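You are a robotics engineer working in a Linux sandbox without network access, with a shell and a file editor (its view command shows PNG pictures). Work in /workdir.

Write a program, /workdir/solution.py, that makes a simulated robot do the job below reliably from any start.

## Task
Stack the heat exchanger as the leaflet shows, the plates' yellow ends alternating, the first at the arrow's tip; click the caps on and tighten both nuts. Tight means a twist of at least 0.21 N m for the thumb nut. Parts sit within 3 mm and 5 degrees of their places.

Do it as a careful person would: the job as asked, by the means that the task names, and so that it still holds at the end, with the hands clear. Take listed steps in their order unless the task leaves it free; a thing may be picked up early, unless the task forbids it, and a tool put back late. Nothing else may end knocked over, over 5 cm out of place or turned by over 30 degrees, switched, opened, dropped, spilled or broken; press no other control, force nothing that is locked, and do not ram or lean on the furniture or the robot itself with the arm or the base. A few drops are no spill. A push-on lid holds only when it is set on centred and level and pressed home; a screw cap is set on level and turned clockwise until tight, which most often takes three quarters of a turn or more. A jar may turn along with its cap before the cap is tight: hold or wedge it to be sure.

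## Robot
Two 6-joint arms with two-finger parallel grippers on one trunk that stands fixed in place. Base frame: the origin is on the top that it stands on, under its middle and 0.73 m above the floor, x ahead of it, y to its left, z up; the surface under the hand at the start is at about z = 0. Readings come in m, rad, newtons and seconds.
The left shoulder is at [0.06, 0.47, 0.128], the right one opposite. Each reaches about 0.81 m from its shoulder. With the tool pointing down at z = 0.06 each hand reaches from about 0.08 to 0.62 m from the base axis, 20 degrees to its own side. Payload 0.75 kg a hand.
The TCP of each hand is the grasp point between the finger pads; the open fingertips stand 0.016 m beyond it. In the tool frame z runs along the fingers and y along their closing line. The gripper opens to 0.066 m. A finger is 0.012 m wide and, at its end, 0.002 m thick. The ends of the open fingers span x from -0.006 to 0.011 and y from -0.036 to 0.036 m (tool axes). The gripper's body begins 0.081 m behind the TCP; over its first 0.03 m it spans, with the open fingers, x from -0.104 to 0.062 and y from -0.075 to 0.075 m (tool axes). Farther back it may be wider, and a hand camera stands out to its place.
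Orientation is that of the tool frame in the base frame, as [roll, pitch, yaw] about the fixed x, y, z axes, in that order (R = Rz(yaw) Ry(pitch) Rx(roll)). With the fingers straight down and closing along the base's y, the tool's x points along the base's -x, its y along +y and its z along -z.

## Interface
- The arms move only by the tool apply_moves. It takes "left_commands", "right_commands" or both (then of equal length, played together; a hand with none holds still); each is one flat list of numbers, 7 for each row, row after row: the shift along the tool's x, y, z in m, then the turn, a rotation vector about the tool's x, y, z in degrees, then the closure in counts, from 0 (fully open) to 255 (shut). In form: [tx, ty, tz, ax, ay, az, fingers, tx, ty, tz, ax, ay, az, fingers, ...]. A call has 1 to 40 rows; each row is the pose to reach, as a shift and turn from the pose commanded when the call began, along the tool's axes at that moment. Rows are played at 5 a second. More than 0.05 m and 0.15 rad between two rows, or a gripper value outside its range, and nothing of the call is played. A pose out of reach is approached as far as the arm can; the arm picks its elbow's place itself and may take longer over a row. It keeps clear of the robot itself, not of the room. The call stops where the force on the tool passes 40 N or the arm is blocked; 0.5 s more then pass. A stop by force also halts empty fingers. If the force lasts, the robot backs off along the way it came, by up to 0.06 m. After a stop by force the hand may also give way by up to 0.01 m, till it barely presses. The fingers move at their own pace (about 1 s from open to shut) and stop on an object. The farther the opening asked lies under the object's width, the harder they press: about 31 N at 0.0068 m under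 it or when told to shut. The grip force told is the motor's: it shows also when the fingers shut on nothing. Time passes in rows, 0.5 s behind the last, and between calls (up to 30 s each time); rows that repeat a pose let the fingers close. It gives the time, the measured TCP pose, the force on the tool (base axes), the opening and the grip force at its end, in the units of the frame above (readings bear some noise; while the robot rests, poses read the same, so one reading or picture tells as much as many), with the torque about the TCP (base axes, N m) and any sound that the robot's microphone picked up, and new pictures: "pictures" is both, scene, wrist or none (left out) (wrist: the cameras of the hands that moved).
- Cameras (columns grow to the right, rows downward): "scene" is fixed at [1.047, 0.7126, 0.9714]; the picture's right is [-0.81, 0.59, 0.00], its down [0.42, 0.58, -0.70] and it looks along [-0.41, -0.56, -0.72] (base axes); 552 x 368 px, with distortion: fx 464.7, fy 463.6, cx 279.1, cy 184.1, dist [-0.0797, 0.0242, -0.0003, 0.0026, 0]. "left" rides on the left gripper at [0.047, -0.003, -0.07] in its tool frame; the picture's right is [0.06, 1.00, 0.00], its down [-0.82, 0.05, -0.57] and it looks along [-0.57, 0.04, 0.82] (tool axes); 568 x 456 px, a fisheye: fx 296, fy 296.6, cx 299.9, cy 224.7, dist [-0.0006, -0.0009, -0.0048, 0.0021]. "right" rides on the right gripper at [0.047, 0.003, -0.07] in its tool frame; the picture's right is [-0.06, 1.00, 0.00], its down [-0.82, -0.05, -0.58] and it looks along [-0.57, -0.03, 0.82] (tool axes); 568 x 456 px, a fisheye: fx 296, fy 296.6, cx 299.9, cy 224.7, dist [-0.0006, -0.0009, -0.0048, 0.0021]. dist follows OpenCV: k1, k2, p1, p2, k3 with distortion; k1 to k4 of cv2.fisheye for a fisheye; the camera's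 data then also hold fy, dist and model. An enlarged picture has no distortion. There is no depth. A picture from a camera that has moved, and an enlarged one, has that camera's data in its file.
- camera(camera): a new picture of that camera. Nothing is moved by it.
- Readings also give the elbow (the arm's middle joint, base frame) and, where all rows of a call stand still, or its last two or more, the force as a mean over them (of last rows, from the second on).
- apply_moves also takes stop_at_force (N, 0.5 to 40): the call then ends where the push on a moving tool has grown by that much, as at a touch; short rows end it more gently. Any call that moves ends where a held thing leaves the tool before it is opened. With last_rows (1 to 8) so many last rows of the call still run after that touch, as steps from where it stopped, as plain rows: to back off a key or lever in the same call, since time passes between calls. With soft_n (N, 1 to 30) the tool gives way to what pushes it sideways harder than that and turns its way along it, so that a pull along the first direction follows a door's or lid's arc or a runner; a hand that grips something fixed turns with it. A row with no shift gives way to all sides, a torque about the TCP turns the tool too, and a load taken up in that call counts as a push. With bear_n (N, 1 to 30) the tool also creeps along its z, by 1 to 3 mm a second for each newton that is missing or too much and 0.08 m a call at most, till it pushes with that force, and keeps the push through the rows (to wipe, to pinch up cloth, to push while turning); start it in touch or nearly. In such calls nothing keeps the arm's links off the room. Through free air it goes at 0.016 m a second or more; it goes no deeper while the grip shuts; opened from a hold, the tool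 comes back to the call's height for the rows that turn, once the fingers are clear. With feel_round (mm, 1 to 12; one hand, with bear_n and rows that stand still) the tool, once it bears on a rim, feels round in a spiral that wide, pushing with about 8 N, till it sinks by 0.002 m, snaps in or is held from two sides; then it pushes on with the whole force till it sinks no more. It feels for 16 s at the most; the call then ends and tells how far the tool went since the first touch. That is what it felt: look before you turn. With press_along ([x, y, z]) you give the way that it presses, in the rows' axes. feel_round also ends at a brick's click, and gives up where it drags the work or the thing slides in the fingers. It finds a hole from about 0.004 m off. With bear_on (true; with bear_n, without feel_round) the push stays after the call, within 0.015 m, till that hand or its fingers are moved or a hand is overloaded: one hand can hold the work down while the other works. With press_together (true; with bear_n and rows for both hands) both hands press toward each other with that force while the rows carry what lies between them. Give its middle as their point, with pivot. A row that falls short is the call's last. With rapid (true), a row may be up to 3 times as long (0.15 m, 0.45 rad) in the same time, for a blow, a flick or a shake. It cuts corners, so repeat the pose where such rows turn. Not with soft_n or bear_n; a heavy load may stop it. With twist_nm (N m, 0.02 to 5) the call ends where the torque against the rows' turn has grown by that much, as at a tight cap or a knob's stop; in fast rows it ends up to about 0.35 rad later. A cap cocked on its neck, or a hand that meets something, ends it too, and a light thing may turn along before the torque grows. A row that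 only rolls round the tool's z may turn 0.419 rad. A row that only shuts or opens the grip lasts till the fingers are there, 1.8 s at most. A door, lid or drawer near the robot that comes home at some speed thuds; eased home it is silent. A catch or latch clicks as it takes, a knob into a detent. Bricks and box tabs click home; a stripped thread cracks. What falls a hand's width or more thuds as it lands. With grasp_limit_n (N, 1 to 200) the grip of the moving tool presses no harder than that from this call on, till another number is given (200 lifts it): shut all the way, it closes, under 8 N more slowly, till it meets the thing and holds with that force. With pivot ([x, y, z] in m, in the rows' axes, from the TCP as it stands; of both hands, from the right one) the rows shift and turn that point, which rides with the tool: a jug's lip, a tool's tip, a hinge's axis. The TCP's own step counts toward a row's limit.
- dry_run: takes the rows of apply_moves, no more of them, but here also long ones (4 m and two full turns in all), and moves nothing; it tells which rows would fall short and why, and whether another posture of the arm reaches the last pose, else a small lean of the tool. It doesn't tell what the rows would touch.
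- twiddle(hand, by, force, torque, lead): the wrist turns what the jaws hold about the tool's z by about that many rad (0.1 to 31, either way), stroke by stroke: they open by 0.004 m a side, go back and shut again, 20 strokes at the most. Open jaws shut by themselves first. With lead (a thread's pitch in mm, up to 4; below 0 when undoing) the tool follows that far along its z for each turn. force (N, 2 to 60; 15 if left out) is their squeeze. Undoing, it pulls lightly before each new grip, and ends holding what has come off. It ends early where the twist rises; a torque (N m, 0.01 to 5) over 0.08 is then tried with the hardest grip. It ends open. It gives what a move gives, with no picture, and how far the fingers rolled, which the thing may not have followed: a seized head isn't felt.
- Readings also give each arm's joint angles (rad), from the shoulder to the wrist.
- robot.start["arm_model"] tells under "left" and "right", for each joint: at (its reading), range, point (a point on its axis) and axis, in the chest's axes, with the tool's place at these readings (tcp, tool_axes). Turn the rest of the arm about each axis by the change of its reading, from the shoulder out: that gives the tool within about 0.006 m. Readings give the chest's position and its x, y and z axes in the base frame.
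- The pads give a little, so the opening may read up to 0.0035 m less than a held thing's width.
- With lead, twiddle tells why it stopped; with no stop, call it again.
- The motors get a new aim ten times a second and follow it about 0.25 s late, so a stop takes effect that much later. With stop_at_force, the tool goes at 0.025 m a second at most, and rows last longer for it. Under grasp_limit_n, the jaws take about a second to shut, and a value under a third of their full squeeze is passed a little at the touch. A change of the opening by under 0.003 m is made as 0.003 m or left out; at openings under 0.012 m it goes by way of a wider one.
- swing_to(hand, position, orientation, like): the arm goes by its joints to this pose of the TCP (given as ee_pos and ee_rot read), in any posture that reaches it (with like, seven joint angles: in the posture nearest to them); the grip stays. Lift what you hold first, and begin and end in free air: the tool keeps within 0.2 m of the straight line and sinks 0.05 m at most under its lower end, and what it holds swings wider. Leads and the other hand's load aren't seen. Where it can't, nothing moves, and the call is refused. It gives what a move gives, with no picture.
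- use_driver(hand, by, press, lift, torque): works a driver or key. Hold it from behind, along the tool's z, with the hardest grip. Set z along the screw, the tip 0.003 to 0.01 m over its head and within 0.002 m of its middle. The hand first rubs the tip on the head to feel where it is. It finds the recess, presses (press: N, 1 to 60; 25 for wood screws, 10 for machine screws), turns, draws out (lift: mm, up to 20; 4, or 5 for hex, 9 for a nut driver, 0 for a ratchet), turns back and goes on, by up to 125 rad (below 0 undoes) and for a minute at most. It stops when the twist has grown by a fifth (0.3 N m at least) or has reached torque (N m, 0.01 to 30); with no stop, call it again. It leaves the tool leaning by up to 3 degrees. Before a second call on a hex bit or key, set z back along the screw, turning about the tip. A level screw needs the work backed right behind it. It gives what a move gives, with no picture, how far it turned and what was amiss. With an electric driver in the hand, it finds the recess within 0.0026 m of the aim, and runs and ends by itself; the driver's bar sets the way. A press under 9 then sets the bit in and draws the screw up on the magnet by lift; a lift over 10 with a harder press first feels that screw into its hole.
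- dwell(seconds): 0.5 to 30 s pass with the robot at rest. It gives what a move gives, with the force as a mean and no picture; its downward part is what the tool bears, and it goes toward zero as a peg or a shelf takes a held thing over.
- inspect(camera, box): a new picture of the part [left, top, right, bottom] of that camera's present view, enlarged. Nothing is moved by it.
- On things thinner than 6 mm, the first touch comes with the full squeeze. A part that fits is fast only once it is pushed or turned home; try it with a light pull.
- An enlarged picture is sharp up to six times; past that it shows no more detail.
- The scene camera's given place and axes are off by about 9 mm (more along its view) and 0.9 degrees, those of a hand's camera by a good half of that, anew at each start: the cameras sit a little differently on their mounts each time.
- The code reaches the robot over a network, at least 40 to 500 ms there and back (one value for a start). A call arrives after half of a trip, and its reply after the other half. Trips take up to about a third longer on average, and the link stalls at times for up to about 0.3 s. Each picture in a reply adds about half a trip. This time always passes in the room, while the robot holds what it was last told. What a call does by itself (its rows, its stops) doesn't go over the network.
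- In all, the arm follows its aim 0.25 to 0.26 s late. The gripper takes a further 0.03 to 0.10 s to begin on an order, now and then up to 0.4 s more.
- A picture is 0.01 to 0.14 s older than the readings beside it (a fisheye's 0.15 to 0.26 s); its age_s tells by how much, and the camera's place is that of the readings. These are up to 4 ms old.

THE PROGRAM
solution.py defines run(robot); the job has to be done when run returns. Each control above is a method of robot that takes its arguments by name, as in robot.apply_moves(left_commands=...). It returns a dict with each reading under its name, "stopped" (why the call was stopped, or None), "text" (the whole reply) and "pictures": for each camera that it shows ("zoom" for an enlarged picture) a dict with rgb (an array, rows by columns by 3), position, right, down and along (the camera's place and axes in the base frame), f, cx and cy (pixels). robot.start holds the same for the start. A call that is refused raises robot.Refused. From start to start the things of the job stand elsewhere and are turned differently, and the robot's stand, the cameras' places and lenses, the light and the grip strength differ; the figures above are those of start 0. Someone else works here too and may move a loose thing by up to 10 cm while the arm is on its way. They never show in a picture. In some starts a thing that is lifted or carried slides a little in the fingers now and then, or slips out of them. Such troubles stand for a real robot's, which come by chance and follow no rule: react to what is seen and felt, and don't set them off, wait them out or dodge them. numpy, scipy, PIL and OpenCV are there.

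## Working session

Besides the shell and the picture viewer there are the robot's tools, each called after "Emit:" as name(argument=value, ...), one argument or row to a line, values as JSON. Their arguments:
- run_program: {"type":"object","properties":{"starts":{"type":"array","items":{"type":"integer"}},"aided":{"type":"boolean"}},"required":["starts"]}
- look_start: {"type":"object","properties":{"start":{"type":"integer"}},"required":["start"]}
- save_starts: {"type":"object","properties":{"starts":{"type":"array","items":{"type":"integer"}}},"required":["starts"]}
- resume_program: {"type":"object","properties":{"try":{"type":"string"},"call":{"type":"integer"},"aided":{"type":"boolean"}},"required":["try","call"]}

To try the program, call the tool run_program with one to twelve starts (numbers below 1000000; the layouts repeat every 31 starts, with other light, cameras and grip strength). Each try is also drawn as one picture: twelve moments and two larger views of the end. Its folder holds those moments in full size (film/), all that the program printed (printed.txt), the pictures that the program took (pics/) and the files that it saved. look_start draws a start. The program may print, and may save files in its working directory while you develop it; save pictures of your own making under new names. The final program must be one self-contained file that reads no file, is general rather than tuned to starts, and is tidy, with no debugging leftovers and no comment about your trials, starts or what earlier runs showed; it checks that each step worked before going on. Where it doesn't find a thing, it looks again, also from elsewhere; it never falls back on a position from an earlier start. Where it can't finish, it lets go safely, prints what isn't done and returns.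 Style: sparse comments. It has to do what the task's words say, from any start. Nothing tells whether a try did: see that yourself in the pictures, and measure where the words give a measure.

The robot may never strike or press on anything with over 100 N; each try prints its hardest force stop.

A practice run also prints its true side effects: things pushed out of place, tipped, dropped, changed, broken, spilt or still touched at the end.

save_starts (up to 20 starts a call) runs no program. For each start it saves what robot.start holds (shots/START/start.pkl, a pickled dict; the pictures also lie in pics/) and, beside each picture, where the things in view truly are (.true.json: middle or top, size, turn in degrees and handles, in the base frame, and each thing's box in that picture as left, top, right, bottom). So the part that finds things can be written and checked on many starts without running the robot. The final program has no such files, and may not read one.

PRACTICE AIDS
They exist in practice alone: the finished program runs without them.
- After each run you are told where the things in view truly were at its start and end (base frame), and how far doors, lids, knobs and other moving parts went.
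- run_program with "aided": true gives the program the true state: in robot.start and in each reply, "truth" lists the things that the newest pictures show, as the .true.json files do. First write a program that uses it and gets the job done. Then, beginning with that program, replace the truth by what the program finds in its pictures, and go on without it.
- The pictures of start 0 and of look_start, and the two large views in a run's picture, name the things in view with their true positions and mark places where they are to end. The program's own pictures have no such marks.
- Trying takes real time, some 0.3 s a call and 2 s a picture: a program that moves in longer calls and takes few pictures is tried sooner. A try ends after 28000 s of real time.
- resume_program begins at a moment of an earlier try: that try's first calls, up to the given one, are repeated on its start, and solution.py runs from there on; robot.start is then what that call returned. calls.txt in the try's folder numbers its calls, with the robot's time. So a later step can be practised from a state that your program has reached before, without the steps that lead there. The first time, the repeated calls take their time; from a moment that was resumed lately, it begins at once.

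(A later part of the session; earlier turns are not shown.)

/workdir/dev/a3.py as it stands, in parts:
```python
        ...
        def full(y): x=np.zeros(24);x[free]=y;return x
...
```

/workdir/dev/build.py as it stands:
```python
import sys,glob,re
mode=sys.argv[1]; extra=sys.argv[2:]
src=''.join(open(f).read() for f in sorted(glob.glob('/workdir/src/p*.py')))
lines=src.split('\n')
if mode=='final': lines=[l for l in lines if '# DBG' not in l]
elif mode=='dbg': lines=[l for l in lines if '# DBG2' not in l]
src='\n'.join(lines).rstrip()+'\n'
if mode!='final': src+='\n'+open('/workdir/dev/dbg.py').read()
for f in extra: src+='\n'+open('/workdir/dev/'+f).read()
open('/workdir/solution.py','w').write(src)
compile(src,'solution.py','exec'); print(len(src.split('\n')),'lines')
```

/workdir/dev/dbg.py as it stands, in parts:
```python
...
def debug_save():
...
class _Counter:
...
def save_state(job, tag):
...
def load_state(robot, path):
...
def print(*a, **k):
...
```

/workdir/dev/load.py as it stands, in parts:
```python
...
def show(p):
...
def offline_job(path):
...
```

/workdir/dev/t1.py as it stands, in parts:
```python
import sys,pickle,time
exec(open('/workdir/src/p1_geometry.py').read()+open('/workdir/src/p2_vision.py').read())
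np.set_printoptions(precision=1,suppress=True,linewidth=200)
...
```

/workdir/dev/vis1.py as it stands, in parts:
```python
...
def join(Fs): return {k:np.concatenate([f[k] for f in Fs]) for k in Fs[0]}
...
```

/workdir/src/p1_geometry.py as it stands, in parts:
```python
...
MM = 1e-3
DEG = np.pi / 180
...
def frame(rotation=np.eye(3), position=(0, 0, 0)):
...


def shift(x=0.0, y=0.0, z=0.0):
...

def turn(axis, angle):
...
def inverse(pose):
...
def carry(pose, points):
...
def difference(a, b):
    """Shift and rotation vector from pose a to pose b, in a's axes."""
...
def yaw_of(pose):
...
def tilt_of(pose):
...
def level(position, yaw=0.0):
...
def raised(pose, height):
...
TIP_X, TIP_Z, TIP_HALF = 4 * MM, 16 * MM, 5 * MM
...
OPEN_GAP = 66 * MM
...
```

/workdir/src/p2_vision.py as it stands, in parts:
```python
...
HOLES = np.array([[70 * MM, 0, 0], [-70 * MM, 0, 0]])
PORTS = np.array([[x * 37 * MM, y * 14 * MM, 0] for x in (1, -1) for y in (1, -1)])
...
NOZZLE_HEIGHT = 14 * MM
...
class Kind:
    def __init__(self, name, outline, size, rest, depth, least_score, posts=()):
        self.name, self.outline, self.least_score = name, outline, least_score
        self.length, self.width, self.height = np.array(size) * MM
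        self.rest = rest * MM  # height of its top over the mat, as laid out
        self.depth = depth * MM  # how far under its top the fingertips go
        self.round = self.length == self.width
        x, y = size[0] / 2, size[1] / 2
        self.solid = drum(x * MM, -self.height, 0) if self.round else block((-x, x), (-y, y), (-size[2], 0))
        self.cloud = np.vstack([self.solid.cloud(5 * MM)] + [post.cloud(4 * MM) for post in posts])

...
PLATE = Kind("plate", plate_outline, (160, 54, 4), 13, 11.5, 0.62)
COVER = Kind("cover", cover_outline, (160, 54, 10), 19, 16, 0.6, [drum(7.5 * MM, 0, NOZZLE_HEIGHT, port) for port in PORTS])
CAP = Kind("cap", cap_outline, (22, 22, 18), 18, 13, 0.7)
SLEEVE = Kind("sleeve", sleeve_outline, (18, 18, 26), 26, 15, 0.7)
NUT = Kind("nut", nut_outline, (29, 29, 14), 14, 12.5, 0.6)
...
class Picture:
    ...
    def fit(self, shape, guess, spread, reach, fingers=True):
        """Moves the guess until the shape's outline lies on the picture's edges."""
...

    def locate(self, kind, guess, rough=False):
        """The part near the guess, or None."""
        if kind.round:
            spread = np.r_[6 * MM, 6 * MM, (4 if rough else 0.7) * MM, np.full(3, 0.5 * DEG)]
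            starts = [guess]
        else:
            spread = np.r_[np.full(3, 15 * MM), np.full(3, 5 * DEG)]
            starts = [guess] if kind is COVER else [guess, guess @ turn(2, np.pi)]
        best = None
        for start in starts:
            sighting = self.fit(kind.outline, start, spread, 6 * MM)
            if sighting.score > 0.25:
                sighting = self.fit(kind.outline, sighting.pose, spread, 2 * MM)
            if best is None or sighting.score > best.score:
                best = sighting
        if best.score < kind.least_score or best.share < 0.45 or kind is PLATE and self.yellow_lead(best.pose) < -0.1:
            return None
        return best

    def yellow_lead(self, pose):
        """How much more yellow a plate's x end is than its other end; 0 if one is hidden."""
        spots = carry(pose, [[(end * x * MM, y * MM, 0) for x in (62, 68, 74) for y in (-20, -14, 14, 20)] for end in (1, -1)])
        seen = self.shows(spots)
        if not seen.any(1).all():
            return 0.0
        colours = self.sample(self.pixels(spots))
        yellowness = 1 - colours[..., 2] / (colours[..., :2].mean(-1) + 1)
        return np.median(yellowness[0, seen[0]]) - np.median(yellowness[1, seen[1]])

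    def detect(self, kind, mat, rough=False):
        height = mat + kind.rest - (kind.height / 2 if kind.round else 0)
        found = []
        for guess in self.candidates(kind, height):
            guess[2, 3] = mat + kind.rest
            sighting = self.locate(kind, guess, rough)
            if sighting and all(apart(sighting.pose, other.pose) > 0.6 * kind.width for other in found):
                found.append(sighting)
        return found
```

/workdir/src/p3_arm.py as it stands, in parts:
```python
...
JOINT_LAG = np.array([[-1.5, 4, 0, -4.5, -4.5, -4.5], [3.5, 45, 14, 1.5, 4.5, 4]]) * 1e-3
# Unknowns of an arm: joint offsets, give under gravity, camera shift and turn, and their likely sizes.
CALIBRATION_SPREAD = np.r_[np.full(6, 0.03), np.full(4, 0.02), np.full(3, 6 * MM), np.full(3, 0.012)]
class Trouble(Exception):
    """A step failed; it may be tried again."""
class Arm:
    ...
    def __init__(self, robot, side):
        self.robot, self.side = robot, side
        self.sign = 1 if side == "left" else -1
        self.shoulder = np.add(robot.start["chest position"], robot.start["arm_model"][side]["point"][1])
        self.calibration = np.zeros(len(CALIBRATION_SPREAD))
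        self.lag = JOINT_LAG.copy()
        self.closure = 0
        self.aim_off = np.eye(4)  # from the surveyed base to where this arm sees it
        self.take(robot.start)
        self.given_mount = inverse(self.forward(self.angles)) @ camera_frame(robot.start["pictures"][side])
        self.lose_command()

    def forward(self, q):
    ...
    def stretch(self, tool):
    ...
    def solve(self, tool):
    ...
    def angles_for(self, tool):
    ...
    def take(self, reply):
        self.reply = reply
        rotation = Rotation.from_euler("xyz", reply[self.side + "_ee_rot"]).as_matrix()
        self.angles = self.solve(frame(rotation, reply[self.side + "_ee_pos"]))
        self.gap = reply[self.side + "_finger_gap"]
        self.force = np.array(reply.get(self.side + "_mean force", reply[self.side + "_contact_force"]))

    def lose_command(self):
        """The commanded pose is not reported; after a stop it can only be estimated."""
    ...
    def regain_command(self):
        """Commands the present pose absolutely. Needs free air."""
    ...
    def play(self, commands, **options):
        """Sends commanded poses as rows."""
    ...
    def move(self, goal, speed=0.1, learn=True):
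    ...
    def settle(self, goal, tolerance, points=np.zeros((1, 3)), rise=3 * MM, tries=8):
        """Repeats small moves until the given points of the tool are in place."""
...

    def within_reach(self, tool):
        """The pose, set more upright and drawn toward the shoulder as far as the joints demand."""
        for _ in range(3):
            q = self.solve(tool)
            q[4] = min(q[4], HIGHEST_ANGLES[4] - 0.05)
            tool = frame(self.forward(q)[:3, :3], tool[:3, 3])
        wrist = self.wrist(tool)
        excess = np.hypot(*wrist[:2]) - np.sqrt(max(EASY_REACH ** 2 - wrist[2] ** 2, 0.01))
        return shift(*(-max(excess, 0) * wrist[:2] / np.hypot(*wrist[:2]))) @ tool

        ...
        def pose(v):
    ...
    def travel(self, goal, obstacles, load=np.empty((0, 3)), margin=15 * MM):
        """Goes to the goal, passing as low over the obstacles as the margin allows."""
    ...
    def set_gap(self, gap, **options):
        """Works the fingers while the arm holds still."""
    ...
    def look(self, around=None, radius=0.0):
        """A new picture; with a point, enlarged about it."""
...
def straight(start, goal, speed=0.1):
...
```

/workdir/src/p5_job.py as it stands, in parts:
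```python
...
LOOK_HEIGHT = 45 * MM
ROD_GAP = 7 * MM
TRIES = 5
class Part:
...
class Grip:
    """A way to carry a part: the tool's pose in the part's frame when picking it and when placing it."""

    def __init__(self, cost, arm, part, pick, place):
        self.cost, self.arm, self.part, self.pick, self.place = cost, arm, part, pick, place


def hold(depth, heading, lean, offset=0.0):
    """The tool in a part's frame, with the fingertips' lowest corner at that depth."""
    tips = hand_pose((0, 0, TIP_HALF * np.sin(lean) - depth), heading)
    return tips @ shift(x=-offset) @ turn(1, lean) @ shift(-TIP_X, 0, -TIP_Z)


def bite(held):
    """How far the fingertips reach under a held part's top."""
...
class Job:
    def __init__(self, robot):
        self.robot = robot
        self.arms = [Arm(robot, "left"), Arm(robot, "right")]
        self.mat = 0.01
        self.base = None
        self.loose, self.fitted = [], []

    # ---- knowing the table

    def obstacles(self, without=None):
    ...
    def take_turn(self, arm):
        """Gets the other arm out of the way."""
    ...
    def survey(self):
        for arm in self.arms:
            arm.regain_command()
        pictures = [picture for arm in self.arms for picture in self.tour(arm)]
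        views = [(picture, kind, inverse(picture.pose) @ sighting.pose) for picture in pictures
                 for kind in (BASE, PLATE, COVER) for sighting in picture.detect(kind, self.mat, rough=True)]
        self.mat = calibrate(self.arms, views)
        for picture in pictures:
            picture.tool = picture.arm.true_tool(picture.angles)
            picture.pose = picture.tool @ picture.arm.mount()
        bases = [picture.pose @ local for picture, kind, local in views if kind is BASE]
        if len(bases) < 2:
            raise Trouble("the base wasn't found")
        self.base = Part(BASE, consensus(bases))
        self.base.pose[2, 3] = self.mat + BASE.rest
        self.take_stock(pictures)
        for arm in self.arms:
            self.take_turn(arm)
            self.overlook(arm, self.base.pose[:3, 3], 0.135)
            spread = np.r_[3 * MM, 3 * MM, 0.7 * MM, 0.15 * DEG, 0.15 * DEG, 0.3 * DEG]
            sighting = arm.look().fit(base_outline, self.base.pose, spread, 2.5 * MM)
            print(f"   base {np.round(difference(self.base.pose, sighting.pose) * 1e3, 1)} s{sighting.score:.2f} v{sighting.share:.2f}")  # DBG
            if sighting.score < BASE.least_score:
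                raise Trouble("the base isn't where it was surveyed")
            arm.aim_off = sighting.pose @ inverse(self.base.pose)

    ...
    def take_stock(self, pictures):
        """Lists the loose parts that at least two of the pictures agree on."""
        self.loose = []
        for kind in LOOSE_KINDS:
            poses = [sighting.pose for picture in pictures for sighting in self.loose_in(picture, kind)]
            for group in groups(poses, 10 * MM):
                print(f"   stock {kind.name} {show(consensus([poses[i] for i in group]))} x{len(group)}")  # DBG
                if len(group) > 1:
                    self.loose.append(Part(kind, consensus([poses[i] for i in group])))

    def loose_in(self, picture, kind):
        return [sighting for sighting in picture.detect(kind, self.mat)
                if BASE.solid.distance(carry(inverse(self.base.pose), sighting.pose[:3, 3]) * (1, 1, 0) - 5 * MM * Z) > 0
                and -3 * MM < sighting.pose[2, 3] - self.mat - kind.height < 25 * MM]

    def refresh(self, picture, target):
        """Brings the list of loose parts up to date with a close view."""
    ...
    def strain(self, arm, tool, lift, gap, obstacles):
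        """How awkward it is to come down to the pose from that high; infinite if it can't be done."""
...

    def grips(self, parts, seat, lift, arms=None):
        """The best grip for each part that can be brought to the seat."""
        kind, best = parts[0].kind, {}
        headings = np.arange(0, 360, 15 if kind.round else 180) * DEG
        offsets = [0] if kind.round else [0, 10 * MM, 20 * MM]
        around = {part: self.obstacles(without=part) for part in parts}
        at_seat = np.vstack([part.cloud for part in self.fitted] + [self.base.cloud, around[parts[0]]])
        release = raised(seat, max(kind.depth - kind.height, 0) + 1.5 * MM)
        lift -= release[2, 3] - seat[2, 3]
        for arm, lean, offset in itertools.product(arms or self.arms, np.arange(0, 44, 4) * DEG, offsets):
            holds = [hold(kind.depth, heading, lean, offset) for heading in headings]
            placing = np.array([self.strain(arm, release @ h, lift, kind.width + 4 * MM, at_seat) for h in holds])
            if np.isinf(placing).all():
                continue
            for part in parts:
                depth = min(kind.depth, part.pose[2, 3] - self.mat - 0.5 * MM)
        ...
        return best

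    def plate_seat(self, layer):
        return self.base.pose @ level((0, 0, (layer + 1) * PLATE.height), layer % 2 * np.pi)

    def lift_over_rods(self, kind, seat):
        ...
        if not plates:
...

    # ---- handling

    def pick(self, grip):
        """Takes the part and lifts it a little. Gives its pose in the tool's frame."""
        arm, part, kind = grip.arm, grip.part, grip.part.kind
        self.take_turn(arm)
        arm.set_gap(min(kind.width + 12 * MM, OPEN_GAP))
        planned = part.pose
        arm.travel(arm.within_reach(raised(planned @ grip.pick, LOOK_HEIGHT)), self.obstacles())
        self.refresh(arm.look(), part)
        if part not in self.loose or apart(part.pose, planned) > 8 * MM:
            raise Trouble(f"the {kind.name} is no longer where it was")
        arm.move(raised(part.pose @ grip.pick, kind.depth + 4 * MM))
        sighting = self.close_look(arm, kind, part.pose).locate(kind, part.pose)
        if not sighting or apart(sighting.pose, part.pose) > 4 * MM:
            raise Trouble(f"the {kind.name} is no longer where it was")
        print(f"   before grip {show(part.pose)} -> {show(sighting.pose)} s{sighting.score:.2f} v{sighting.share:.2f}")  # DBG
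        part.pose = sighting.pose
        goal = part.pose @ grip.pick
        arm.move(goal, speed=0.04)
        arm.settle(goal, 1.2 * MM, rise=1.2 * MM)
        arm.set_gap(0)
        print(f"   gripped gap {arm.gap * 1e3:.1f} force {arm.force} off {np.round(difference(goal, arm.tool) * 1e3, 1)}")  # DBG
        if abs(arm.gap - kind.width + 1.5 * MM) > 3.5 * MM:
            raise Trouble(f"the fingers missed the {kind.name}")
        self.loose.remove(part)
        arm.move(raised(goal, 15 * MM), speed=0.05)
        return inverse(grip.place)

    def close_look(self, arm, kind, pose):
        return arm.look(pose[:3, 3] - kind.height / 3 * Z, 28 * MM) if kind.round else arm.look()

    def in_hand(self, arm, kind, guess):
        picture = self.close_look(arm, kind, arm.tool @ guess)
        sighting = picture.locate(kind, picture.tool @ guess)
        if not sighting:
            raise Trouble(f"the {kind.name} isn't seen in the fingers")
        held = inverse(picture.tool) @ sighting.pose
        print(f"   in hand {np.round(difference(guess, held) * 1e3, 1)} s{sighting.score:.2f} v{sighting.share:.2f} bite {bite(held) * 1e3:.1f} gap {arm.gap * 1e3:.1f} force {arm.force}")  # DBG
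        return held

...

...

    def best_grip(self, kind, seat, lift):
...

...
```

```bash
cd /workdir; cat runs/020_start6/out.txt | cut -c1-400 | head -20; tail -3 runs/020_start6/calls.txt; python3 - <<'E'
exec(open('/workdir/dev/load.py').read())
job=offline_job('/workdir/runs/019_start6/state_cap_held.pkl')
cover=job.fitted[-1];arm=job.arms[0]
seat=level(carry(cover.pose,PORTS[0]+CAP.height*Z))
g=job.best_grip(CAP,seat,25*MM);print(show(seat@g.place))
held=inverse(hold(CAP.depth,-105*DEG,24*DEG));print(show(seat@inverse(held)),arm.stretch(seat@inverse(held)))
print(arm.reply['text']);print(arm.reply.keys())
E
```

```text
Traceback (most recent call last):
  File "solution.py", line 1174, in run
    arm.travel(raised(above,10*MM)@inverse(held),job.obstacles(),carry(held,CAP.cloud))
    ~~~~~~~~~~^^^^^^^^^^^^^^^^^^^^^^^^^^^^^^^^^^^^^^^^^^^^^^^^^^^^^^^^^^^^^^^^^^^^^^^^^
  File "solution.py", line 719, in travel
    raise Trouble(f"the {self.side} hand didn't get to where it was sent")
<run_path>.Trouble: the left hand didn't get to where it was sent

291 578.1 s apply_moves
292 579.5 s apply_moves
293 586.1 s apply_moves
cap: left cost 39 [552.4 267.4 27.4 y0.0 t0.0] lean 20 headings -135 -90
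[429.8 0.2 92.1 y-90.0 t160.0]
[427.2 -18.8 91.7 y75.0 t156.0] 0.6807681237873795
time_s: 579.5
left_ee_pos: [0.5524, 0.3164, 0.0447]
left_ee_rot: [-3.128, -0.405, 1.873]
left_contact_force: [-0.3, -0.4, -2.2]
left_mean force: [-0.15, 0.09, -2.12]
left_torque: [-0.06, -0.12, -0.03]
left_finger_gap: 0.0199
left_grasp_force: 32.7
left_joint angles: [0.414, 0.883, 0.0, 0.836, -0.295, 1.702, -0.85]
left_elbow: [0.3069, 0.362, 0.2721]
right_ee_pos: [0.3798, -0.4188, 0.2111]
right_ee_rot: [-3.136, 0.059, -3.128]
right_contact_force: [0.8, 0.7, 0.8]
right_mean force: [0.26, -0.15, 0.12]
right_torque: [-0.01, 0.02, -0.02]
right_finger_gap: 0.0659
right_grasp_force: 0.1
right_joint angles: [0.168, -0.154, 0.0, 1.801, -0.014, 1.436, 0.154]
right_elbow: [0.073, -0.4679, 0.4339]
left joints allow a turn about the tool's z of: [2.094, -3.84]
chest position: [-0.0001, 0.0003, 0.1279]
chest axes: [[1.0, 0.0, 0.0], [0.0, 1.0, 0.0], [0.0, 0.0, 1.0]]
dict_keys(['stopped', 'text', 'time_s', 'left_ee_pos', 'left_ee_rot', 'left_contact_force', 'left_mean force', 'left_torque', 'left_finger_gap', 'left_grasp_force', 'left_joint angles', 'left_elbow', 'right_ee_pos', 'right_ee_rot', 'right_contact_force', 'right_mean force', 'right_torque', 'right_finger_gap', 'right_grasp_force', 'right_joint angles', 'right_elbow', "left joints allow a turn about the tool's z of", 'chest position', 'chest axes', 'pictures'])
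```

```bash
cd /workdir; sed -i 's/-105\*DEG,24/75*DEG,24/' dev/e11.py; python3 dev/build.py dbg e11.py
```

```text
1195 lines
```

Emit:
resume_program(
  try="019_start6",
  call=292,
)

```text
start 6: the program ran to its end; ended at 612 s after 26 calls; force stops 0; side effects: hx cap2 is still touched; picture: runs/021_start6/film.png
truly, at the start (base frame, m): chevron plate middle [0.415, -0.13, 0.023], turned 180.0 degrees; chevron plate middle [0.415, -0.213, 0.023], turned 180.0 degrees; chevron plate middle [0.415, -0.296, 0.023], turned 0.0 degrees; chevron plate middle [0.415, -0.379, 0.023], turned 180.0 degrees; chevron plate middle [0.415, 0.19, 0.023], turned 0.0 degrees; chevron plate middle [0.415, 0.273, 0.023], turned 180.0 degrees; chevron plate middle [0.415, 0.356, 0.023], turned 0.0 degrees; chevron plate middle [0.415, 0.439, 0.023], turned 0.0 degrees; chevron plate middle [0.58, -0.07, 0.023], turned 90.0 degrees; cover plate middle [0.58, 0.13, 0.033], turned 90.0 degrees; spacer sleeve middle [0.555, -0.21, 0.025], turned 90.0 degrees; spacer sleeve middle [0.555, -0.265, 0.025], turned 90.0 degrees; thumb nut middle [0.555, -0.325, 0.019], turned 90.0 degrees; thumb nut middle [0.617, -0.325, 0.019], turned 90.0 degrees; port cap middle [0.55, 0.27, 0.021], turned 90.0 degrees; port cap middle [0.55, 0.325, 0.021], turned 90.0 degrees
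truly, at the end (base frame, m): chevron plate middle [0.416, 0.028, 0.048], turned -90.0 degrees; chevron plate middle [0.416, 0.029, 0.056], turned -90.0 degrees; chevron plate middle [0.415, 0.029, 0.04], turned -90.0 degrees; chevron plate middle [0.415, 0.03, 0.044], turned 90.0 degrees; chevron plate middle [0.415, 0.029, 0.06], turned 90.0 degrees; chevron plate middle [0.415, 0.029, 0.032], turned -90.0 degrees; chevron plate middle [0.415, 0.029, 0.052], turned 90.0 degrees; chevron plate middle [0.416, 0.029, 0.028], turned 90.0 degrees; chevron plate middle [0.415, 0.029, 0.036], turned 90.0 degrees; cover plate middle [0.415, 0.03, 0.087], turned 90.0 degrees; spacer sleeve middle [0.555, -0.21, 0.025], turned 90.0 degrees; spacer sleeve middle [0.555, -0.265, 0.025], turned 90.0 degrees; thumb nut middle [0.555, -0.325, 0.019], turned 90.0 degrees; thumb nut middle [0.617, -0.325, 0.019], turned 90.0 degrees; port cap middle [0.55, 0.27, 0.021], turned 90.0 degrees; port cap middle [0.429, -0.007, 0.093], turned -120.0 degrees
```

```bash
cd /workdir; grep -v "^right_\|^chest\|elbow\|joint" runs/021_start6/out.txt | cut -c1-200
```

```text
   in hand [-0.3  0.5  0.4  0.4 -0.1 -0. ] s1.00 v0.69 bite 13.4 gap 19.9 force [ 5.85 -5.44  1.12]
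time_s: 591.4
left_ee_pos: [0.4336, 0.0039, 0.0917]
left_ee_rot: [3.107, -0.438, -1.784]
left_contact_force: [-2.5, 2.1, 0.7]
left_mean force: [-2.17, 2.27, 1.0]
left_torque: [-0.03, 0.03, -0.02]
left_finger_gap: 0.0199
left_grasp_force: 32.4
## state cap_on at call 298 t=591.4
0 cap [ 0.85 -0.18 -0.85] cmd-z 2.0 F [0.51 0.53 7.36] gap 0.0199
1 cap [ 0.93 -0.71 -1.18] cmd-z -2.6 F [ 0.86  1.94 13.19] gap 0.0199
2 cap [ 1.01 -0.82 -1.45] cmd-z -7.3 F [ 0.01  3.67 16.37] gap 0.0199
   in hand [-0.   0.   0.2  0.2 -0.  -0. ] s1.00 v0.69 bite 13.7 gap 19.9 force [ 0.01  3.67 16.37]
   reply: heard: snap
3 cap [ 0.7  -0.53 -2.35] cmd-z -11.4 F [-1.82  7.12 18.6 ] gap 0.0199
4 cap [ 0.68 -0.55 -2.41] cmd-z -16.3 F [-2.61  7.47 21.19] gap 0.0199
5 cap [ 0.78 -0.68 -2.47] cmd-z -21.2 F [-2.94  8.29 23.39] gap 0.0201
   in hand [ 0.1 -0.1  0.4  0.5 -0.1 -0. ] s1.00 v0.69 bite 13.9 gap 20.1 force [-2.94  8.29 23.39]
6 cap [ 0.76 -0.8  -3.04] cmd-z -25.6 F [-5.31 11.73 27.6 ] gap 0.0201
7 cap [ 0.85 -1.01 -3.21] cmd-z -30.4 F [-6.34 14.06 30.85] gap 0.0201
time_s: 601.1
left_ee_pos: [0.4346, 0.0023, 0.0886]
left_ee_rot: [3.131, -0.477, -1.787]
left_contact_force: [-6.5, 14.7, 31.8]
left_mean force: [-6.34, 14.06, 30.85]
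left_torque: [0.24, 0.55, -0.22]
left_finger_gap: 0.0201
left_grasp_force: 33.2
0 up cap [ 0.01 -0.47 -1.5 ] cmd-z 12.0 F [-5.65  5.35 -3.61] gap 0.0199
1 up cap [-0.47 -0.16 -1.52] cmd-z 15.0 F [-3.76  4.28 -2.52] gap 0.0199
2 up cap [-0.27  0.06  1.78] cmd-z 14.7 F [-5.19  5.07 -3.83] gap 0.0199
3 up cap [-0.08 -0.12  4.07] cmd-z 15.4 F [-5.16  5.24 -4.19] gap 0.0199
4 up cap [-0.25 -0.43  7.58] cmd-z 14.9 F [-5.6   4.71 -4.23] gap 0.0199
5 up cap [-0.24 -0.12  9.48] cmd-z 16.0 F [-4.31  4.47 -4.23] gap 0.0199
6 up cap [-0.33 -0.01  9.56] cmd-z 18.9 F [-2.51  2.78 -3.76] gap 0.0199
7 up cap [-0.33  0.09  9.86] cmd-z 21.6 F [-2.58  1.42 -5.45] gap 0.0199
```

```bash
cd /workdir; cat > /tmp/a.py <<'E'
exec(open('/workdir/dev/load.py').read())
job=offline_job('/workdir/runs/021_start6/state_cap_on.pkl');a=job.arms[0]
def jac(q): 
    t=a.forward(q);J=[]
    for e in np.eye(6):
        d=difference(t,a.forward(q+1e-6*e))*1e6;J.append(np.r_[t[:3,:3]@d[:3],t[:3,:3]@d[3:]])
    return np.array(J)
q0=a.angles;c0=a.solve(a.command)
q1=a.solve(frame(Rotation.from_euler('xyz',[3.131,-0.477,-1.787]).as_matrix(),[0.4346,0.0023,0.0886]));c1=a.solve(raised(a.command,-.04))
t0=jac(q0)@np.r_[-2.17,2.27,1,-.03,.03,-.02];t1=jac(q1)@np.r_[-6.34,14.06,30.85,.24,.55,-.22]
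print((q0-c0)*1e3,t0);print((q1-c1)*1e3,t1);print('k',(t1-t0)/((q1-c1)-(q0-c0)));print(a.lag*1e3)
print(jac(q0)@np.r_[0,0,25,0,0,0])
E
python3 /tmp/a.py
```

```text
[2.79 7.1  5.76 2.97 3.85 6.97] [-0.18 -0.48  0.31 -0.07  0.59  0.01]
[  8.5  -43.46 -13.37 -14.45  32.52  -5.55] [  2.08 -17.21  -6.97  -1.48   2.07  -0.08]
k [396.37 330.88 380.14  80.84  51.69   6.84]
[[-1.97  3.7   2.3   0.79 -1.73 -1.43]
 [ 2.66 48.61 15.6   4.23  4.18  2.85]]
[  0.   -14.82  -8.44  -1.88  -0.83   0.  ]
```

```bash
cd /workdir; python3 - <<'E'
p='src/p3_arm.py';s=open(p).read()
s=s.replace('''# Unknowns of an arm''','''JOINT_STIFFNESS = np.array([250, 250, 300, 80, 65, 60])
# Unknowns of an arm''')
s=s.replace('''        self.closure = 0
        self.aim_off''','''        self.closure = 0
        self.snapped = False
        self.aim_off''')
s=s.replace('''        self.gap = reply[self.side + "_finger_gap"]
''','''        self.gap = reply[self.side + "_finger_gap"]
        self.snapped |= "snap" in reply["text"]
''')
s=s.replace('''    def within_reach(''','''    def press(self, goal, force):
        """Winds the soft joints up so that the tool, held up at the goal, pushes straight down."""
        q = self.angles_for(goal)
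        lift = np.array([self.forward(q + 1e-5 * e)[2, 3] - self.forward(q)[2, 3] for e in np.eye(6)]) / 1e-5
        lag = np.where(lift < 0, self.lag[0], self.lag[1])
        self.play([self.forward(q - lag - force * lift / JOINT_STIFFNESS)] * 3)

    def relax(self):
        """Takes the strain out of the joints."""
        self.play(straight(self.command, self.forward(self.angles - self.lag.mean(0))))

    def within_reach(''')
open(p,'w').write(s)

p='src/p2_vision.py';s=open(p).read()
s=s.replace('''        self.round = self.length == self.width
''','''        self.round = self.length == self.width
        self.holes = (np.zeros((1, 3)) if self.round else HOLES) - self.height * Z
''')
a=s.index('    def locate(');b=s.index('    def yellow_lead')
s=s[:a]+'''    def best_fit(self, kind, starts, spread):
        """The best sighting of the part from these starting poses, or None."""
        best = None
        for start in starts:
            sighting = self.fit(kind.outline, start, spread, 6 * MM)
            if sighting.score > 0.25:
                sighting = self.fit(kind.outline, sighting.pose, spread, 2 * MM)
            if sighting.share > 0.45 and sighting.score > (best.score if best else kind.least_score):
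                if kind is not PLATE or self.yellow_lead(sighting.pose) > -0.1:
                    best = sighting
            if best and best.score > 0.92:
                break
        return best

    def locate(self, kind, guess):
        """The part near the guess, or None."""
        if kind.round:
            return self.best_fit(kind, [guess], np.r_[6 * MM, 6 * MM, 0.7 * MM, np.full(3, 0.5 * DEG)])
        starts = [guess] if kind is COVER else [guess, guess @ turn(2, np.pi)]
        return self.best_fit(kind, starts, np.r_[np.full(3, 15 * MM), np.full(3, 5 * DEG)])

'''+s[b:]
s=s.replace("def detect(self, kind, mat, rough=False):","def detect(self, kind, mat):").replace("self.locate(kind, guess, rough)","self.locate(kind, guess)")
open(p,'w').write(s)

p='src/p5_job.py';s=open(p).read()
s=s.replace("picture.detect(kind, self.mat, rough=True)","picture.detect(kind, self.mat)")
s=s.replace('''    """A way to carry a part: the tool's pose in the part's frame when picking it and when placing it."""

    def __init__(self, cost, arm, part, pick, place):
        self.cost, self.arm, self.part, self.pick, self.place = cost, arm, part, pick, place
''','''    """A way to carry a part from source to seat; hold is the tool's pose in the part's frame."""

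    def __init__(self, cost, arm, part, hold, source, seat):
        self.cost, self.arm, self.part, self.hold, self.source, self.seat = cost, arm, part, hold, source, seat
''')
s=s.replace('''        self.loose, self.fitted = [], []
''','''        self.loose, self.fitted = [], []
        self.held = None  # the carried part's pose in the tool's frame
''')
s=s.replace("if len(group) > 1:\n                    self.loose","if len(group) > 1 or tilt_of(poses[group[0]]) < 3 * DEG and kind is PLATE:\n                    self.loose")
a=s.index('    def grips(');b=s.index('    def plate_seat')
s=s[:a]+'''    def grips(self, parts, seat, lift, upright=False):
        """The best grip for each part that can be brought down on the seat from that high."""
        kind, best = parts[0].kind, {}
        spins = [turn(2, angle * DEG) for angle in range(0, 360, 15 if kind.round else 180)]
        offsets = [0] if kind.round else [0, 10 * MM, 20 * MM]
        styles = [(0, TIP_X)] if upright else itertools.product(np.arange(0, 44, 4) * DEG, offsets)
        around = {part: self.obstacles(without=part) for part in parts}
        at_seat = np.vstack([self.obstacles(without=parts[0])])
        release = raised(seat, max(kind.depth - kind.height, 0) + 1.5 * MM)
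        lift -= release[2, 3] - seat[2, 3]
        for arm, (lean, offset) in itertools.product(self.arms, styles):
            tool = hold(kind.depth, lean, offset)
            placing = np.array([self.strain(arm, release @ spin @ tool, lift, kind.width + 4 * MM, at_seat) for spin in spins])
            if np.isinf(placing).all():
                continue
            for part in parts:
                tool = hold(min(kind.depth, part.pose[2, 3] - self.mat - 0.5 * MM), lean, offset)
                picking = np.array([self.strain(arm, part.pose @ spin @ tool, 25 * MM, kind.width + 10 * MM, around[part])
                                    for spin in spins])
                i, j = (np.argmin(picking + placing),) * 2 if kind is PLATE else (picking.argmin(), placing.argmin())
                cost = picking[i] + placing[j] + 0.7 * lean / DEG + 0.6 * abs(offset) / MM
                if cost < (best[part].cost if part in best else np.inf):
                    best[part] = (Grip(cost, arm, part, spins[i] @ tool, part.pose, seat) if kind is PLATE else
                                  Grip(cost, arm, part, tool, part.pose @ spins[i], seat @ spins[j]))
        return best

'''+s[b:]
s=s.replace('''def hold(depth, heading, lean, offset=0.0):''','''def hold(depth, lean, offset):''').replace("- depth), heading)","- depth), 0)")
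a=s.index('    # ---- handling')
s=s[:a]+'''    # ---- handling

    def pick(self, grip):
        """Takes the part and lifts it a little."""
        arm, part, kind = grip.arm, grip.part, grip.part.kind
        print(f"{kind.name}: {arm.side} cost {grip.cost:.0f} {show(grip.source)} lean {180 - tilt_of(grip.hold) / DEG:.0f} to {show(grip.seat)}")  # DBG
        self.take_turn(arm)
        arm.set_gap(min(kind.width + 12 * MM, OPEN_GAP))
        part.pose = grip.source
        arm.travel(arm.within_reach(raised(part.pose @ grip.hold, LOOK_HEIGHT)), self.obstacles())
        self.refresh(arm.look(), part)
        if part not in self.loose or not close_to(part.pose, grip.source, 8 * MM, 10 * DEG):
            raise Trouble(f"the {kind.name} is no longer where it was")
        arm.move(raised(part.pose @ grip.hold, kind.depth + 4 * MM))
        sighting = self.close_look(arm, kind, part.pose).locate(kind, part.pose)
        if not sighting or not close_to(sighting.pose, part.pose, 4 * MM, 5 * DEG):
            raise Trouble(f"the {kind.name} is no longer where it was")
        print(f"   before grip {show(part.pose)} -> {show(sighting.pose)} s{sighting.score:.2f} v{sighting.share:.2f}")  # DBG
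        part.pose = sighting.pose
        goal = part.pose @ grip.hold
        arm.move(goal, speed=0.04)
        arm.settle(goal, 1.2 * MM, rise=1.2 * MM)
        self.held = inverse(arm.tool) @ part.pose
        arm.set_gap(0)
        print(f"   gripped gap {arm.gap * 1e3:.1f} force {arm.force} off {np.round(difference(goal, arm.tool) * 1e3, 1)}")  # DBG
        if not grasps(arm, kind):
            raise Trouble(f"the fingers missed the {kind.name}")
        self.held[1, 3] = 0
        self.loose.remove(part)
        arm.move(raised(goal, 15 * MM), speed=0.05)

    def close_look(self, arm, kind, pose):
        return arm.look(pose[:3, 3] - kind.height / 3 * Z, 28 * MM) if kind.round else arm.look()

    def check_hand(self, arm, kind):
        """Sees how the part lies in the fingers."""
        if not grasps(arm, kind):
            raise Trouble(f"the {kind.name} has slipped out")
        picture = self.close_look(arm, kind, arm.tool @ self.held)
        slides = [self.held] + [shift(x, 0, z) @ self.held @ turn(1, pitch) for x, z, pitch in
                                itertools.product((0, -6 * MM, 6 * MM), (0, 6 * MM), (0, -12 * DEG, 12 * DEG))][1:]
        spread = np.r_[6 * MM, MM, 6 * MM, 2 * DEG, 8 * DEG, 2 * DEG]
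        sighting = (picture.best_fit(kind, [picture.tool @ slides[0]], spread)
                    or picture.best_fit(kind, [picture.tool @ slide for slide in slides[1:]], spread))
        if not sighting:
            raise Trouble(f"the {kind.name} isn't seen in the fingers")
        held = inverse(picture.tool) @ sighting.pose
        print(f"   in hand {np.round(difference(self.held, held) * 1e3, 1)} s{sighting.score:.2f} v{sighting.share:.2f} bite {bite(held) * 1e3:.1f} gap {arm.gap * 1e3:.1f} force {arm.force}")  # DBG
        self.held = held

    def bring(self, arm, kind, pose):
        arm.travel(arm.within_reach(pose @ inverse(self.held)), self.obstacles(), carry(self.held, kind.cloud))

    def enter(self, arm, kind, touching, depth):
        """Lowers the part from where it would touch the tips of its posts until they are in its holes."""
        above = raised(touching, HOVER)
        for _ in range(TRIES):
            self.check_hand(arm, kind)
            arm.move(above @ inverse(self.held))
            arm.settle(above @ inverse(self.held), 0.7 * MM, carry(self.held, kind.holes))
            print(f"   hover {np.round((carry(arm.tool @ self.held, kind.holes) - carry(touching, kind.holes)) * 1e3, 1).tolist()}")  # DBG
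            arm.move(raised(touching, -depth) @ inverse(self.held), speed=0.02, learn=False)
            self.check_hand(arm, kind)
            sunk = carry(touching, kind.holes) - carry(arm.tool @ self.held, kind.holes)
            print(f"   entered {np.round(-sunk * 1e3, 1).tolist()}")  # DBG
            if sunk[:, 2].min() > 2.5 * MM and np.abs(sunk[:, :2]).max() < 3 * MM:
                return
            arm.move(raised(arm.tool, HOVER + 12 * MM))
        raise Trouble(f"the {kind.name} doesn't go on")

    def lower(self, arm, kind, seat):
        """Slides the part down its posts as far as the fingers can go."""
        for _ in range(8):
            height = (arm.tool @ self.held)[2, 3] - seat[2, 3]
            lowest = max(bite(self.held) - kind.height, 0) + 1.5 * MM
            if height < lowest + 3 * MM:
                return
            arm.move(raised(seat, max(lowest, height - 40 * MM)) @ inverse(self.held), speed=0.04, learn=False)
            self.check_hand(arm, kind)
        raise Trouble(f"the {kind.name} sticks on its way down")

    def let_go(self, arm, kind):
        arm.set_gap(min(kind.width + 8 * MM, OPEN_GAP) if kind.round else OPEN_GAP)
        self.held = None
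        arm.move(raised(arm.tool, 35 * MM))

    def thread_on(self, grip):
        """Slides a plate, the cover or a sleeve onto the rods."""
        arm, kind = grip.arm, grip.part.kind
        seat = arm.aim_off @ grip.seat
        touching = raised(seat, self.lift_over_rods(kind, grip.seat) - HOVER)
        self.pick(grip)
        self.bring(arm, kind, raised(touching, HOVER + 6 * MM))
        self.enter(arm, kind, touching, 8 * MM)
        self.lower(arm, kind, seat)
        self.let_go(arm, kind)
        sighting = self.close_look(arm, kind, seat).locate(kind, seat)
        print(f"   placed {sighting and np.round(difference(seat, sighting.pose) * 1e3, 1)} {sighting and sighting.score}")  # DBG
        self.fitted.append(Part(kind, grip.seat))

    def click_on(self, grip):
        arm = grip.arm
        if self.held is None:
            self.pick(grip)
        self.bring(arm, CAP, raised(arm.aim_off @ grip.seat, NOZZLE_HEIGHT + HOVER + 8 * MM))
        cover = next(part.pose for part in self.fitted if part.kind is COVER)
        picture = arm.look()
        picture.screens = [(CAP.solid, pose) for pose in [picture.tool @ self.held] + [p.pose for p in self.fitted if p.kind is CAP]]
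        sighting = picture.fit(cover_outline, arm.aim_off @ cover, np.r_[MM, MM, 0.7 * MM, 0.15 * DEG, 0.15 * DEG, 0.5 * DEG], 2.5 * MM)
        print(f"   cover {np.round(difference(arm.aim_off @ cover, sighting.pose) * 1e3, 1)} s{sighting.score:.2f} v{sighting.share:.2f}")  # DBG
        seat = (sighting.pose @ inverse(cover) if sighting.score > 0.5 else arm.aim_off) @ grip.seat
        arm.snapped = False
        self.enter(arm, CAP, raised(seat, NOZZLE_HEIGHT), 8 * MM)
        goal = seat @ inverse(self.held)
        arm.move(goal, speed=0.02, learn=False)
        for force in range(5, 55, 5):
            arm.press(goal, force)
            print(f"   press {force} {arm.force} {np.round(difference(seat, arm.tool @ self.held) * 1e3, 1)}")  # DBG
            if arm.snapped or arm.force[2] > 31:
                break
        arm.relax()
        print(f"   relaxed {arm.force}")  # DBG
        self.let_go(arm, CAP)
        sighting = self.close_look(arm, CAP, seat).locate(CAP, seat)
        print(f"   placed {sighting and np.round(difference(seat, sighting.pose) * 1e3, 1)} {sighting and sighting.score}")  # DBG
        self.fitted.append(Part(CAP, grip.seat))

    def set_down(self, grip):
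        arm, kind = grip.arm, grip.part.kind
        self.bring(arm, kind, raised(grip.seat, 15 * MM))
        self.check_hand(arm, kind)
        arm.move(grip.seat @ inverse(self.held), speed=0.02, learn=False)
        self.loose.append(Part(kind, grip.seat))
        self.let_go(arm, kind)

    def best_grip(self, kind, seat, lift, upright=False):
        parts = [part for part in self.loose if part.kind is kind]
        return min(self.grips(parts, seat, lift, upright).values(), key=lambda grip: grip.cost, default=None)


def grasps(arm, kind):
    return abs(arm.gap - kind.width + 1.5 * MM) < 3.5 * MM


def close_to(a, b, distance, angle):
    step = difference(a, b)
    return np.linalg.norm(step[:3]) < distance and np.linalg.norm(step[3:]) < angle
'''
s=s.replace("ROD_GAP = 7 * MM","HOVER = 7 * MM").replace("ROD_GAP","HOVER")
open(p,'w').write(s)
E
grep -n "def hold" -A5 src/p5_job.py
cat > /tmp/a.py <<'E'
exec(open('/workdir/dev/load.py').read())
job=offline_job('/workdir/runs/019_start6/state_cap_held.pkl')
def sh(g): print(g and (g.arm.side,'%.0f'%g.cost,show(g.source),'lean %.0f'%(180-tilt_of(g.hold)/DEG),show(g.seat),'%.3f'%g.arm.stretch(g.seat@g.hold)))
cover=job.fitted[-1].pose
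for p in PORTS:
    seat=level(carry(cover,p+CAP.height*Z));t=time.time();sh(job.best_grip(CAP,seat,25*MM));job.fitted.append(Part(CAP,seat));print(time.time()-t)
for h in HOLES:
    seat=level(carry(job.base.pose,h+(46+26)*MM*Z));sh(job.best_grip(SLEEVE,seat,job.lift_over_rods(SLEEVE,seat)));job.fitted.append(Part(SLEEVE,seat))
for h in HOLES:
    seat=level(carry(job.base.pose,h+(89+12)*MM*Z));sh(job.best_grip(NUT,seat,10*MM,True));sh(job.best_grip(NUT,seat,10*MM))
for d in [(0,-65),(-30,-65),(30,-65),(-60,75),(-30,75)]:
    spot=job.base.pose@shift(d[0]*MM,d[1]*MM,0);print(show(spot));sh(job.best_grip(NUT,spot,20*MM));sh(job.grips([Part(NUT,spot)],seat,10*MM,True).popitem()[1] if job.grips([Part(NUT,spot)],seat,10*MM,True) else None)
E
python3 /tmp/a.py
```

```text
32:def hold(depth, lean, offset):
33-    """The tool in a part's frame, with the fingertips' lowest corner at that depth."""
34-    tips = hand_pose((0, 0, TIP_HALF * np.sin(lean) - depth), 0)
35-    return tips @ shift(x=-offset) @ turn(1, lean) @ shift(-TIP_X, 0, -TIP_Z)
36-
37-
('left', '39', '[552.4 267.4 27.4 y45.0 t0.0]', 'lean 20', '[429.8 -9.0 89.7 y90.0 t0.0]', '0.567')
0.418353796005249
('left', '27', '[552.4 267.4 27.4 y30.0 t0.0]', 'lean 12', '[401.8 -8.9 89.1 y165.0 t0.0]', '0.574')
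0.5421168804168701
('left', '9', '[613.7 379.3 28.9 y-15.0 t0.1]', 'lean 0', '[430.2 65.0 89.8 y-30.0 t0.0]', '0.577')
0.6164255142211914
('left', '14', '[613.7 379.3 28.9 y-15.0 t0.1]', 'lean 0', '[402.2 65.1 89.2 y30.0 t0.0]', '0.556')
0.7089221477508545
('right', '16', '[556.3 -268.0 36.5 y-15.0 t0.1]', 'lean 8', '[416.0 -41.5 97.2 y-75.0 t0.0]', '0.564')
('right', '49', '[556.3 -268.0 36.5 y-60.0 t0.1]', 'lean 36', '[416.9 98.5 97.2 y-135.0 t0.0]', '0.560')
('right', '23', '[554.7 -328.4 25.1 y15.0 t0.0]', 'lean 0', '[416.0 -41.5 126.2 y150.0 t0.0]', '0.591')
('right', '15', '[554.7 -328.4 25.1 y15.0 t0.0]', 'lean 8', '[416.0 -41.5 126.2 y-75.0 t0.0]', '0.574')
None
('right', '41', '[554.7 -328.4 25.1 y-60.0 t0.0]', 'lean 40', '[416.9 98.5 126.2 y-90.0 t0.0]', '0.576')
[351.4 28.9 25.2 y-90.4 t0.0]
('right', '14', '[554.7 -328.4 25.1 y15.0 t0.0]', 'lean 0', '[351.4 28.9 25.2 y-0.4 t0.0]', '0.588')
('left', '4', '[351.4 28.9 25.2 y-0.4 t0.0]', 'lean 0', '[416.9 98.5 126.2 y-45.0 t0.0]', '0.561')
[351.6 58.9 25.2 y-90.4 t0.0]
('right', '52', '[554.7 -328.4 25.1 y90.0 t0.0]', 'lean 32', '[351.6 58.9 25.2 y-105.4 t0.0]', '0.495')
('left', '16', '[351.6 58.9 25.2 y179.6 t0.0]', 'lean 0', '[416.9 98.5 126.2 y-45.0 t0.0]', '0.561')
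[351.2 -1.1 25.2 y-90.4 t0.0]
('right', '10', '[554.7 -328.4 25.1 y15.0 t0.0]', 'lean 0', '[351.2 -1.1 25.2 y14.6 t0.0]', '0.564')
('left', '16', '[351.2 -1.1 25.2 y179.6 t0.0]', 'lean 0', '[416.9 98.5 126.2 y-45.0 t0.0]', '0.561')
[491.8 88.0 25.2 y-90.4 t0.0]
None
('left', '24', '[491.8 88.0 25.2 y29.6 t0.0]', 'lean 0', '[416.9 98.5 126.2 y-45.0 t0.0]', '0.561')
[491.6 58.0 25.2 y-90.4 t0.0]
None
None
```

```bash
cd /workdir; sed -i 's/styles = \[(0, TIP_X)\]/styles = [(0, -TIP_X)]/' src/p5_job.py; cat > dev/e12.py <<'E'
def brief(r):
    return ' / '.join(l for l in r['text'].split('\n') if l and not l.startswith(('left_','right_elbow','chest','left joints')))
def nut_look(job,arm,pose):
    s=job.close_look(arm,NUT,pose).best_fit(NUT,[pose],np.r_[4*MM,4*MM,6*MM,5*DEG,5*DEG,5*DEG])
    print('nut',s and show(s.pose),s and s.score); return s.pose if s else pose
def run(robot):
    import traceback
    job=load_state(_Counter(robot),'/workdir/runs/019_start6/state_cap_held.pkl');job.robot.n=292
    for a in job.arms: a.snapped=False
    try:
        cover=job.fitted[-1].pose;arm=job.arms[0]
        h=hold(CAP.depth,24*DEG,0);job.held=inverse(h)
        job.click_on(Grip(0,arm,Part(CAP,None),h,None,level(carry(cover,PORTS[0]+CAP.height*Z),75*DEG)))
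        for p in PORTS[1:]:
            job.click_on(job.best_grip(CAP,level(carry(cover,p+CAP.height*Z)),25*MM))
        save_state(job,'caps')
        for h in HOLES:
            seat=level(carry(job.base.pose,h+(46+26)*MM*Z));job.thread_on(job.best_grip(SLEEVE,seat,job.lift_over_rods(SLEEVE,seat)))
        save_state(job,'sleeves')
        seat=level(carry(job.base.pose,HOLES[0]+(89+12)*MM*Z))
        grip=job.best_grip(NUT,seat,10*MM,True);arm=grip.arm
        job.pick(grip);touching=arm.aim_off@raised(grip.seat,2*MM)
        job.bring(arm,NUT,raised(touching,13*MM));save_state(job,'nut_held')
        job.check_hand(arm,NUT);arm.look()
        above=raised(touching,5*MM)
        arm.move(above@inverse(job.held));arm.settle(above@inverse(job.held),.5*MM,carry(job.held,NUT.holes))
        job.check_hand(arm,NUT)
        arm.move(raised(touching,-5*MM)@inverse(job.held),speed=.02,learn=False)
        for f in (3,6):
            arm.press(raised(touching,-1*MM)@inverse(job.held),f)
            job.check_hand(arm,NUT);print('rest',difference(touching,arm.tool@job.held)*1e3,arm.force)
        for k in range(4):
            arm.play([arm.command@turn(2,.4)]*2);print('roll',k,show(arm.tool@job.held),arm.force,arm.reply['right_torque'])
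        pose=arm.tool@job.held
        arm.relax();job.let_go(arm,NUT);pose=nut_look(job,arm,pose);save_state(job,'nut_on')
        for k in range(6):
            goal=level((*touching[:2,3],pose[2,3]),yaw_of(grip.seat))@hold(11*MM,0,-TIP_X)
            arm.move(raised(goal,18*MM));arm.move(goal,speed=.03);arm.settle(goal,.7*MM,rise=1.5*MM)
            print('before',show(arm.tool),arm.reply['time_s'],arm.reply['right_joint angles'][-1])
            r=job.robot.twiddle(hand='right',by=6.3 if k==0 else 25,lead=1.25,force=15,torque=.26);arm.take(r);print(brief(r));print('after',show(arm.tool))
            arm.lose_command();arm.closure=int(255*(1-arm.gap/OPEN_GAP));arm.move(raised(arm.tool,35*MM));arm.regain_command()
            arm.move(raised(goal,20*MM));pose=nut_look(job,arm,raised(pose,-(1.2 if k==0 else 4)*MM))
            if k and pose[2,3]<job.base.pose[2,3]+87*MM: break
    except Exception: print(traceback.format_exc()); _b.print(traceback.format_exc()[-200:])
    debug_save()
E
python3 dev/build.py dbg e12.py
```

```text
1288 lines
```

Emit:
resume_program(
  try="019_start6",
  call=292,
)

```text
start 6: the program ran to its end; ended at 814 s after 138 calls; force stops 0; side effects: none; picture: runs/022_start6/film.png
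truly, at the start (base frame, m): chevron plate middle [0.415, -0.13, 0.023], turned 180.0 degrees; chevron plate middle [0.415, -0.213, 0.023], turned 180.0 degrees; chevron plate middle [0.415, -0.296, 0.023], turned 0.0 degrees; chevron plate middle [0.415, -0.379, 0.023], turned 180.0 degrees; chevron plate middle [0.415, 0.19, 0.023], turned 0.0 degrees; chevron plate middle [0.415, 0.273, 0.023], turned 180.0 degrees; chevron plate middle [0.415, 0.356, 0.023], turned 0.0 degrees; chevron plate middle [0.415, 0.439, 0.023], turned 0.0 degrees; chevron plate middle [0.58, -0.07, 0.023], turned 90.0 degrees; cover plate middle [0.58, 0.13, 0.033], turned 90.0 degrees; spacer sleeve middle [0.555, -0.21, 0.025], turned 90.0 degrees; spacer sleeve middle [0.555, -0.265, 0.025], turned 90.0 degrees; thumb nut middle [0.555, -0.325, 0.019], turned 90.0 degrees; thumb nut middle [0.617, -0.325, 0.019], turned 90.0 degrees; port cap middle [0.55, 0.27, 0.021], turned 90.0 degrees; port cap middle [0.55, 0.325, 0.021], turned 90.0 degrees
truly, at the end (base frame, m): chevron plate middle [0.416, 0.029, 0.048], turned -90.0 degrees; chevron plate middle [0.416, 0.03, 0.056], turned -90.0 degrees; chevron plate middle [0.415, 0.03, 0.04], turned -90.0 degrees; chevron plate middle [0.415, 0.03, 0.044], turned 90.0 degrees; chevron plate middle [0.415, 0.031, 0.06], turned 90.0 degrees; chevron plate middle [0.415, 0.03, 0.032], turned -90.0 degrees; chevron plate middle [0.415, 0.03, 0.052], turned 90.0 degrees; chevron plate middle [0.415, 0.029, 0.028], turned 90.0 degrees; chevron plate middle [0.415, 0.03, 0.036], turned 90.0 degrees; cover plate middle [0.415, 0.031, 0.074], turned 90.0 degrees; spacer sleeve middle [0.415, 0.099, 0.085], turned -165.0 degrees;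 spacer sleeve middle [0.414, -0.04, 0.085], turned 31.0 degrees; thumb nut middle [0.555, -0.325, 0.019], turned 90.0 degrees; thumb nut middle [0.617, -0.325, 0.019], turned 90.0 degrees; port cap middle [0.401, -0.006, 0.081], turned -135.0 degrees; port cap middle [0.429, -0.006, 0.081], turned -120.0 degrees
aised(grip.seat,2*MM)
    ~~~~~~~~^^^^^^
  File "solution.py", line 1067, in pick
    raise Trouble(f"the {kind.name} is no longer where it was")
<run_path>.Trouble: the nut is no longer where it was
```

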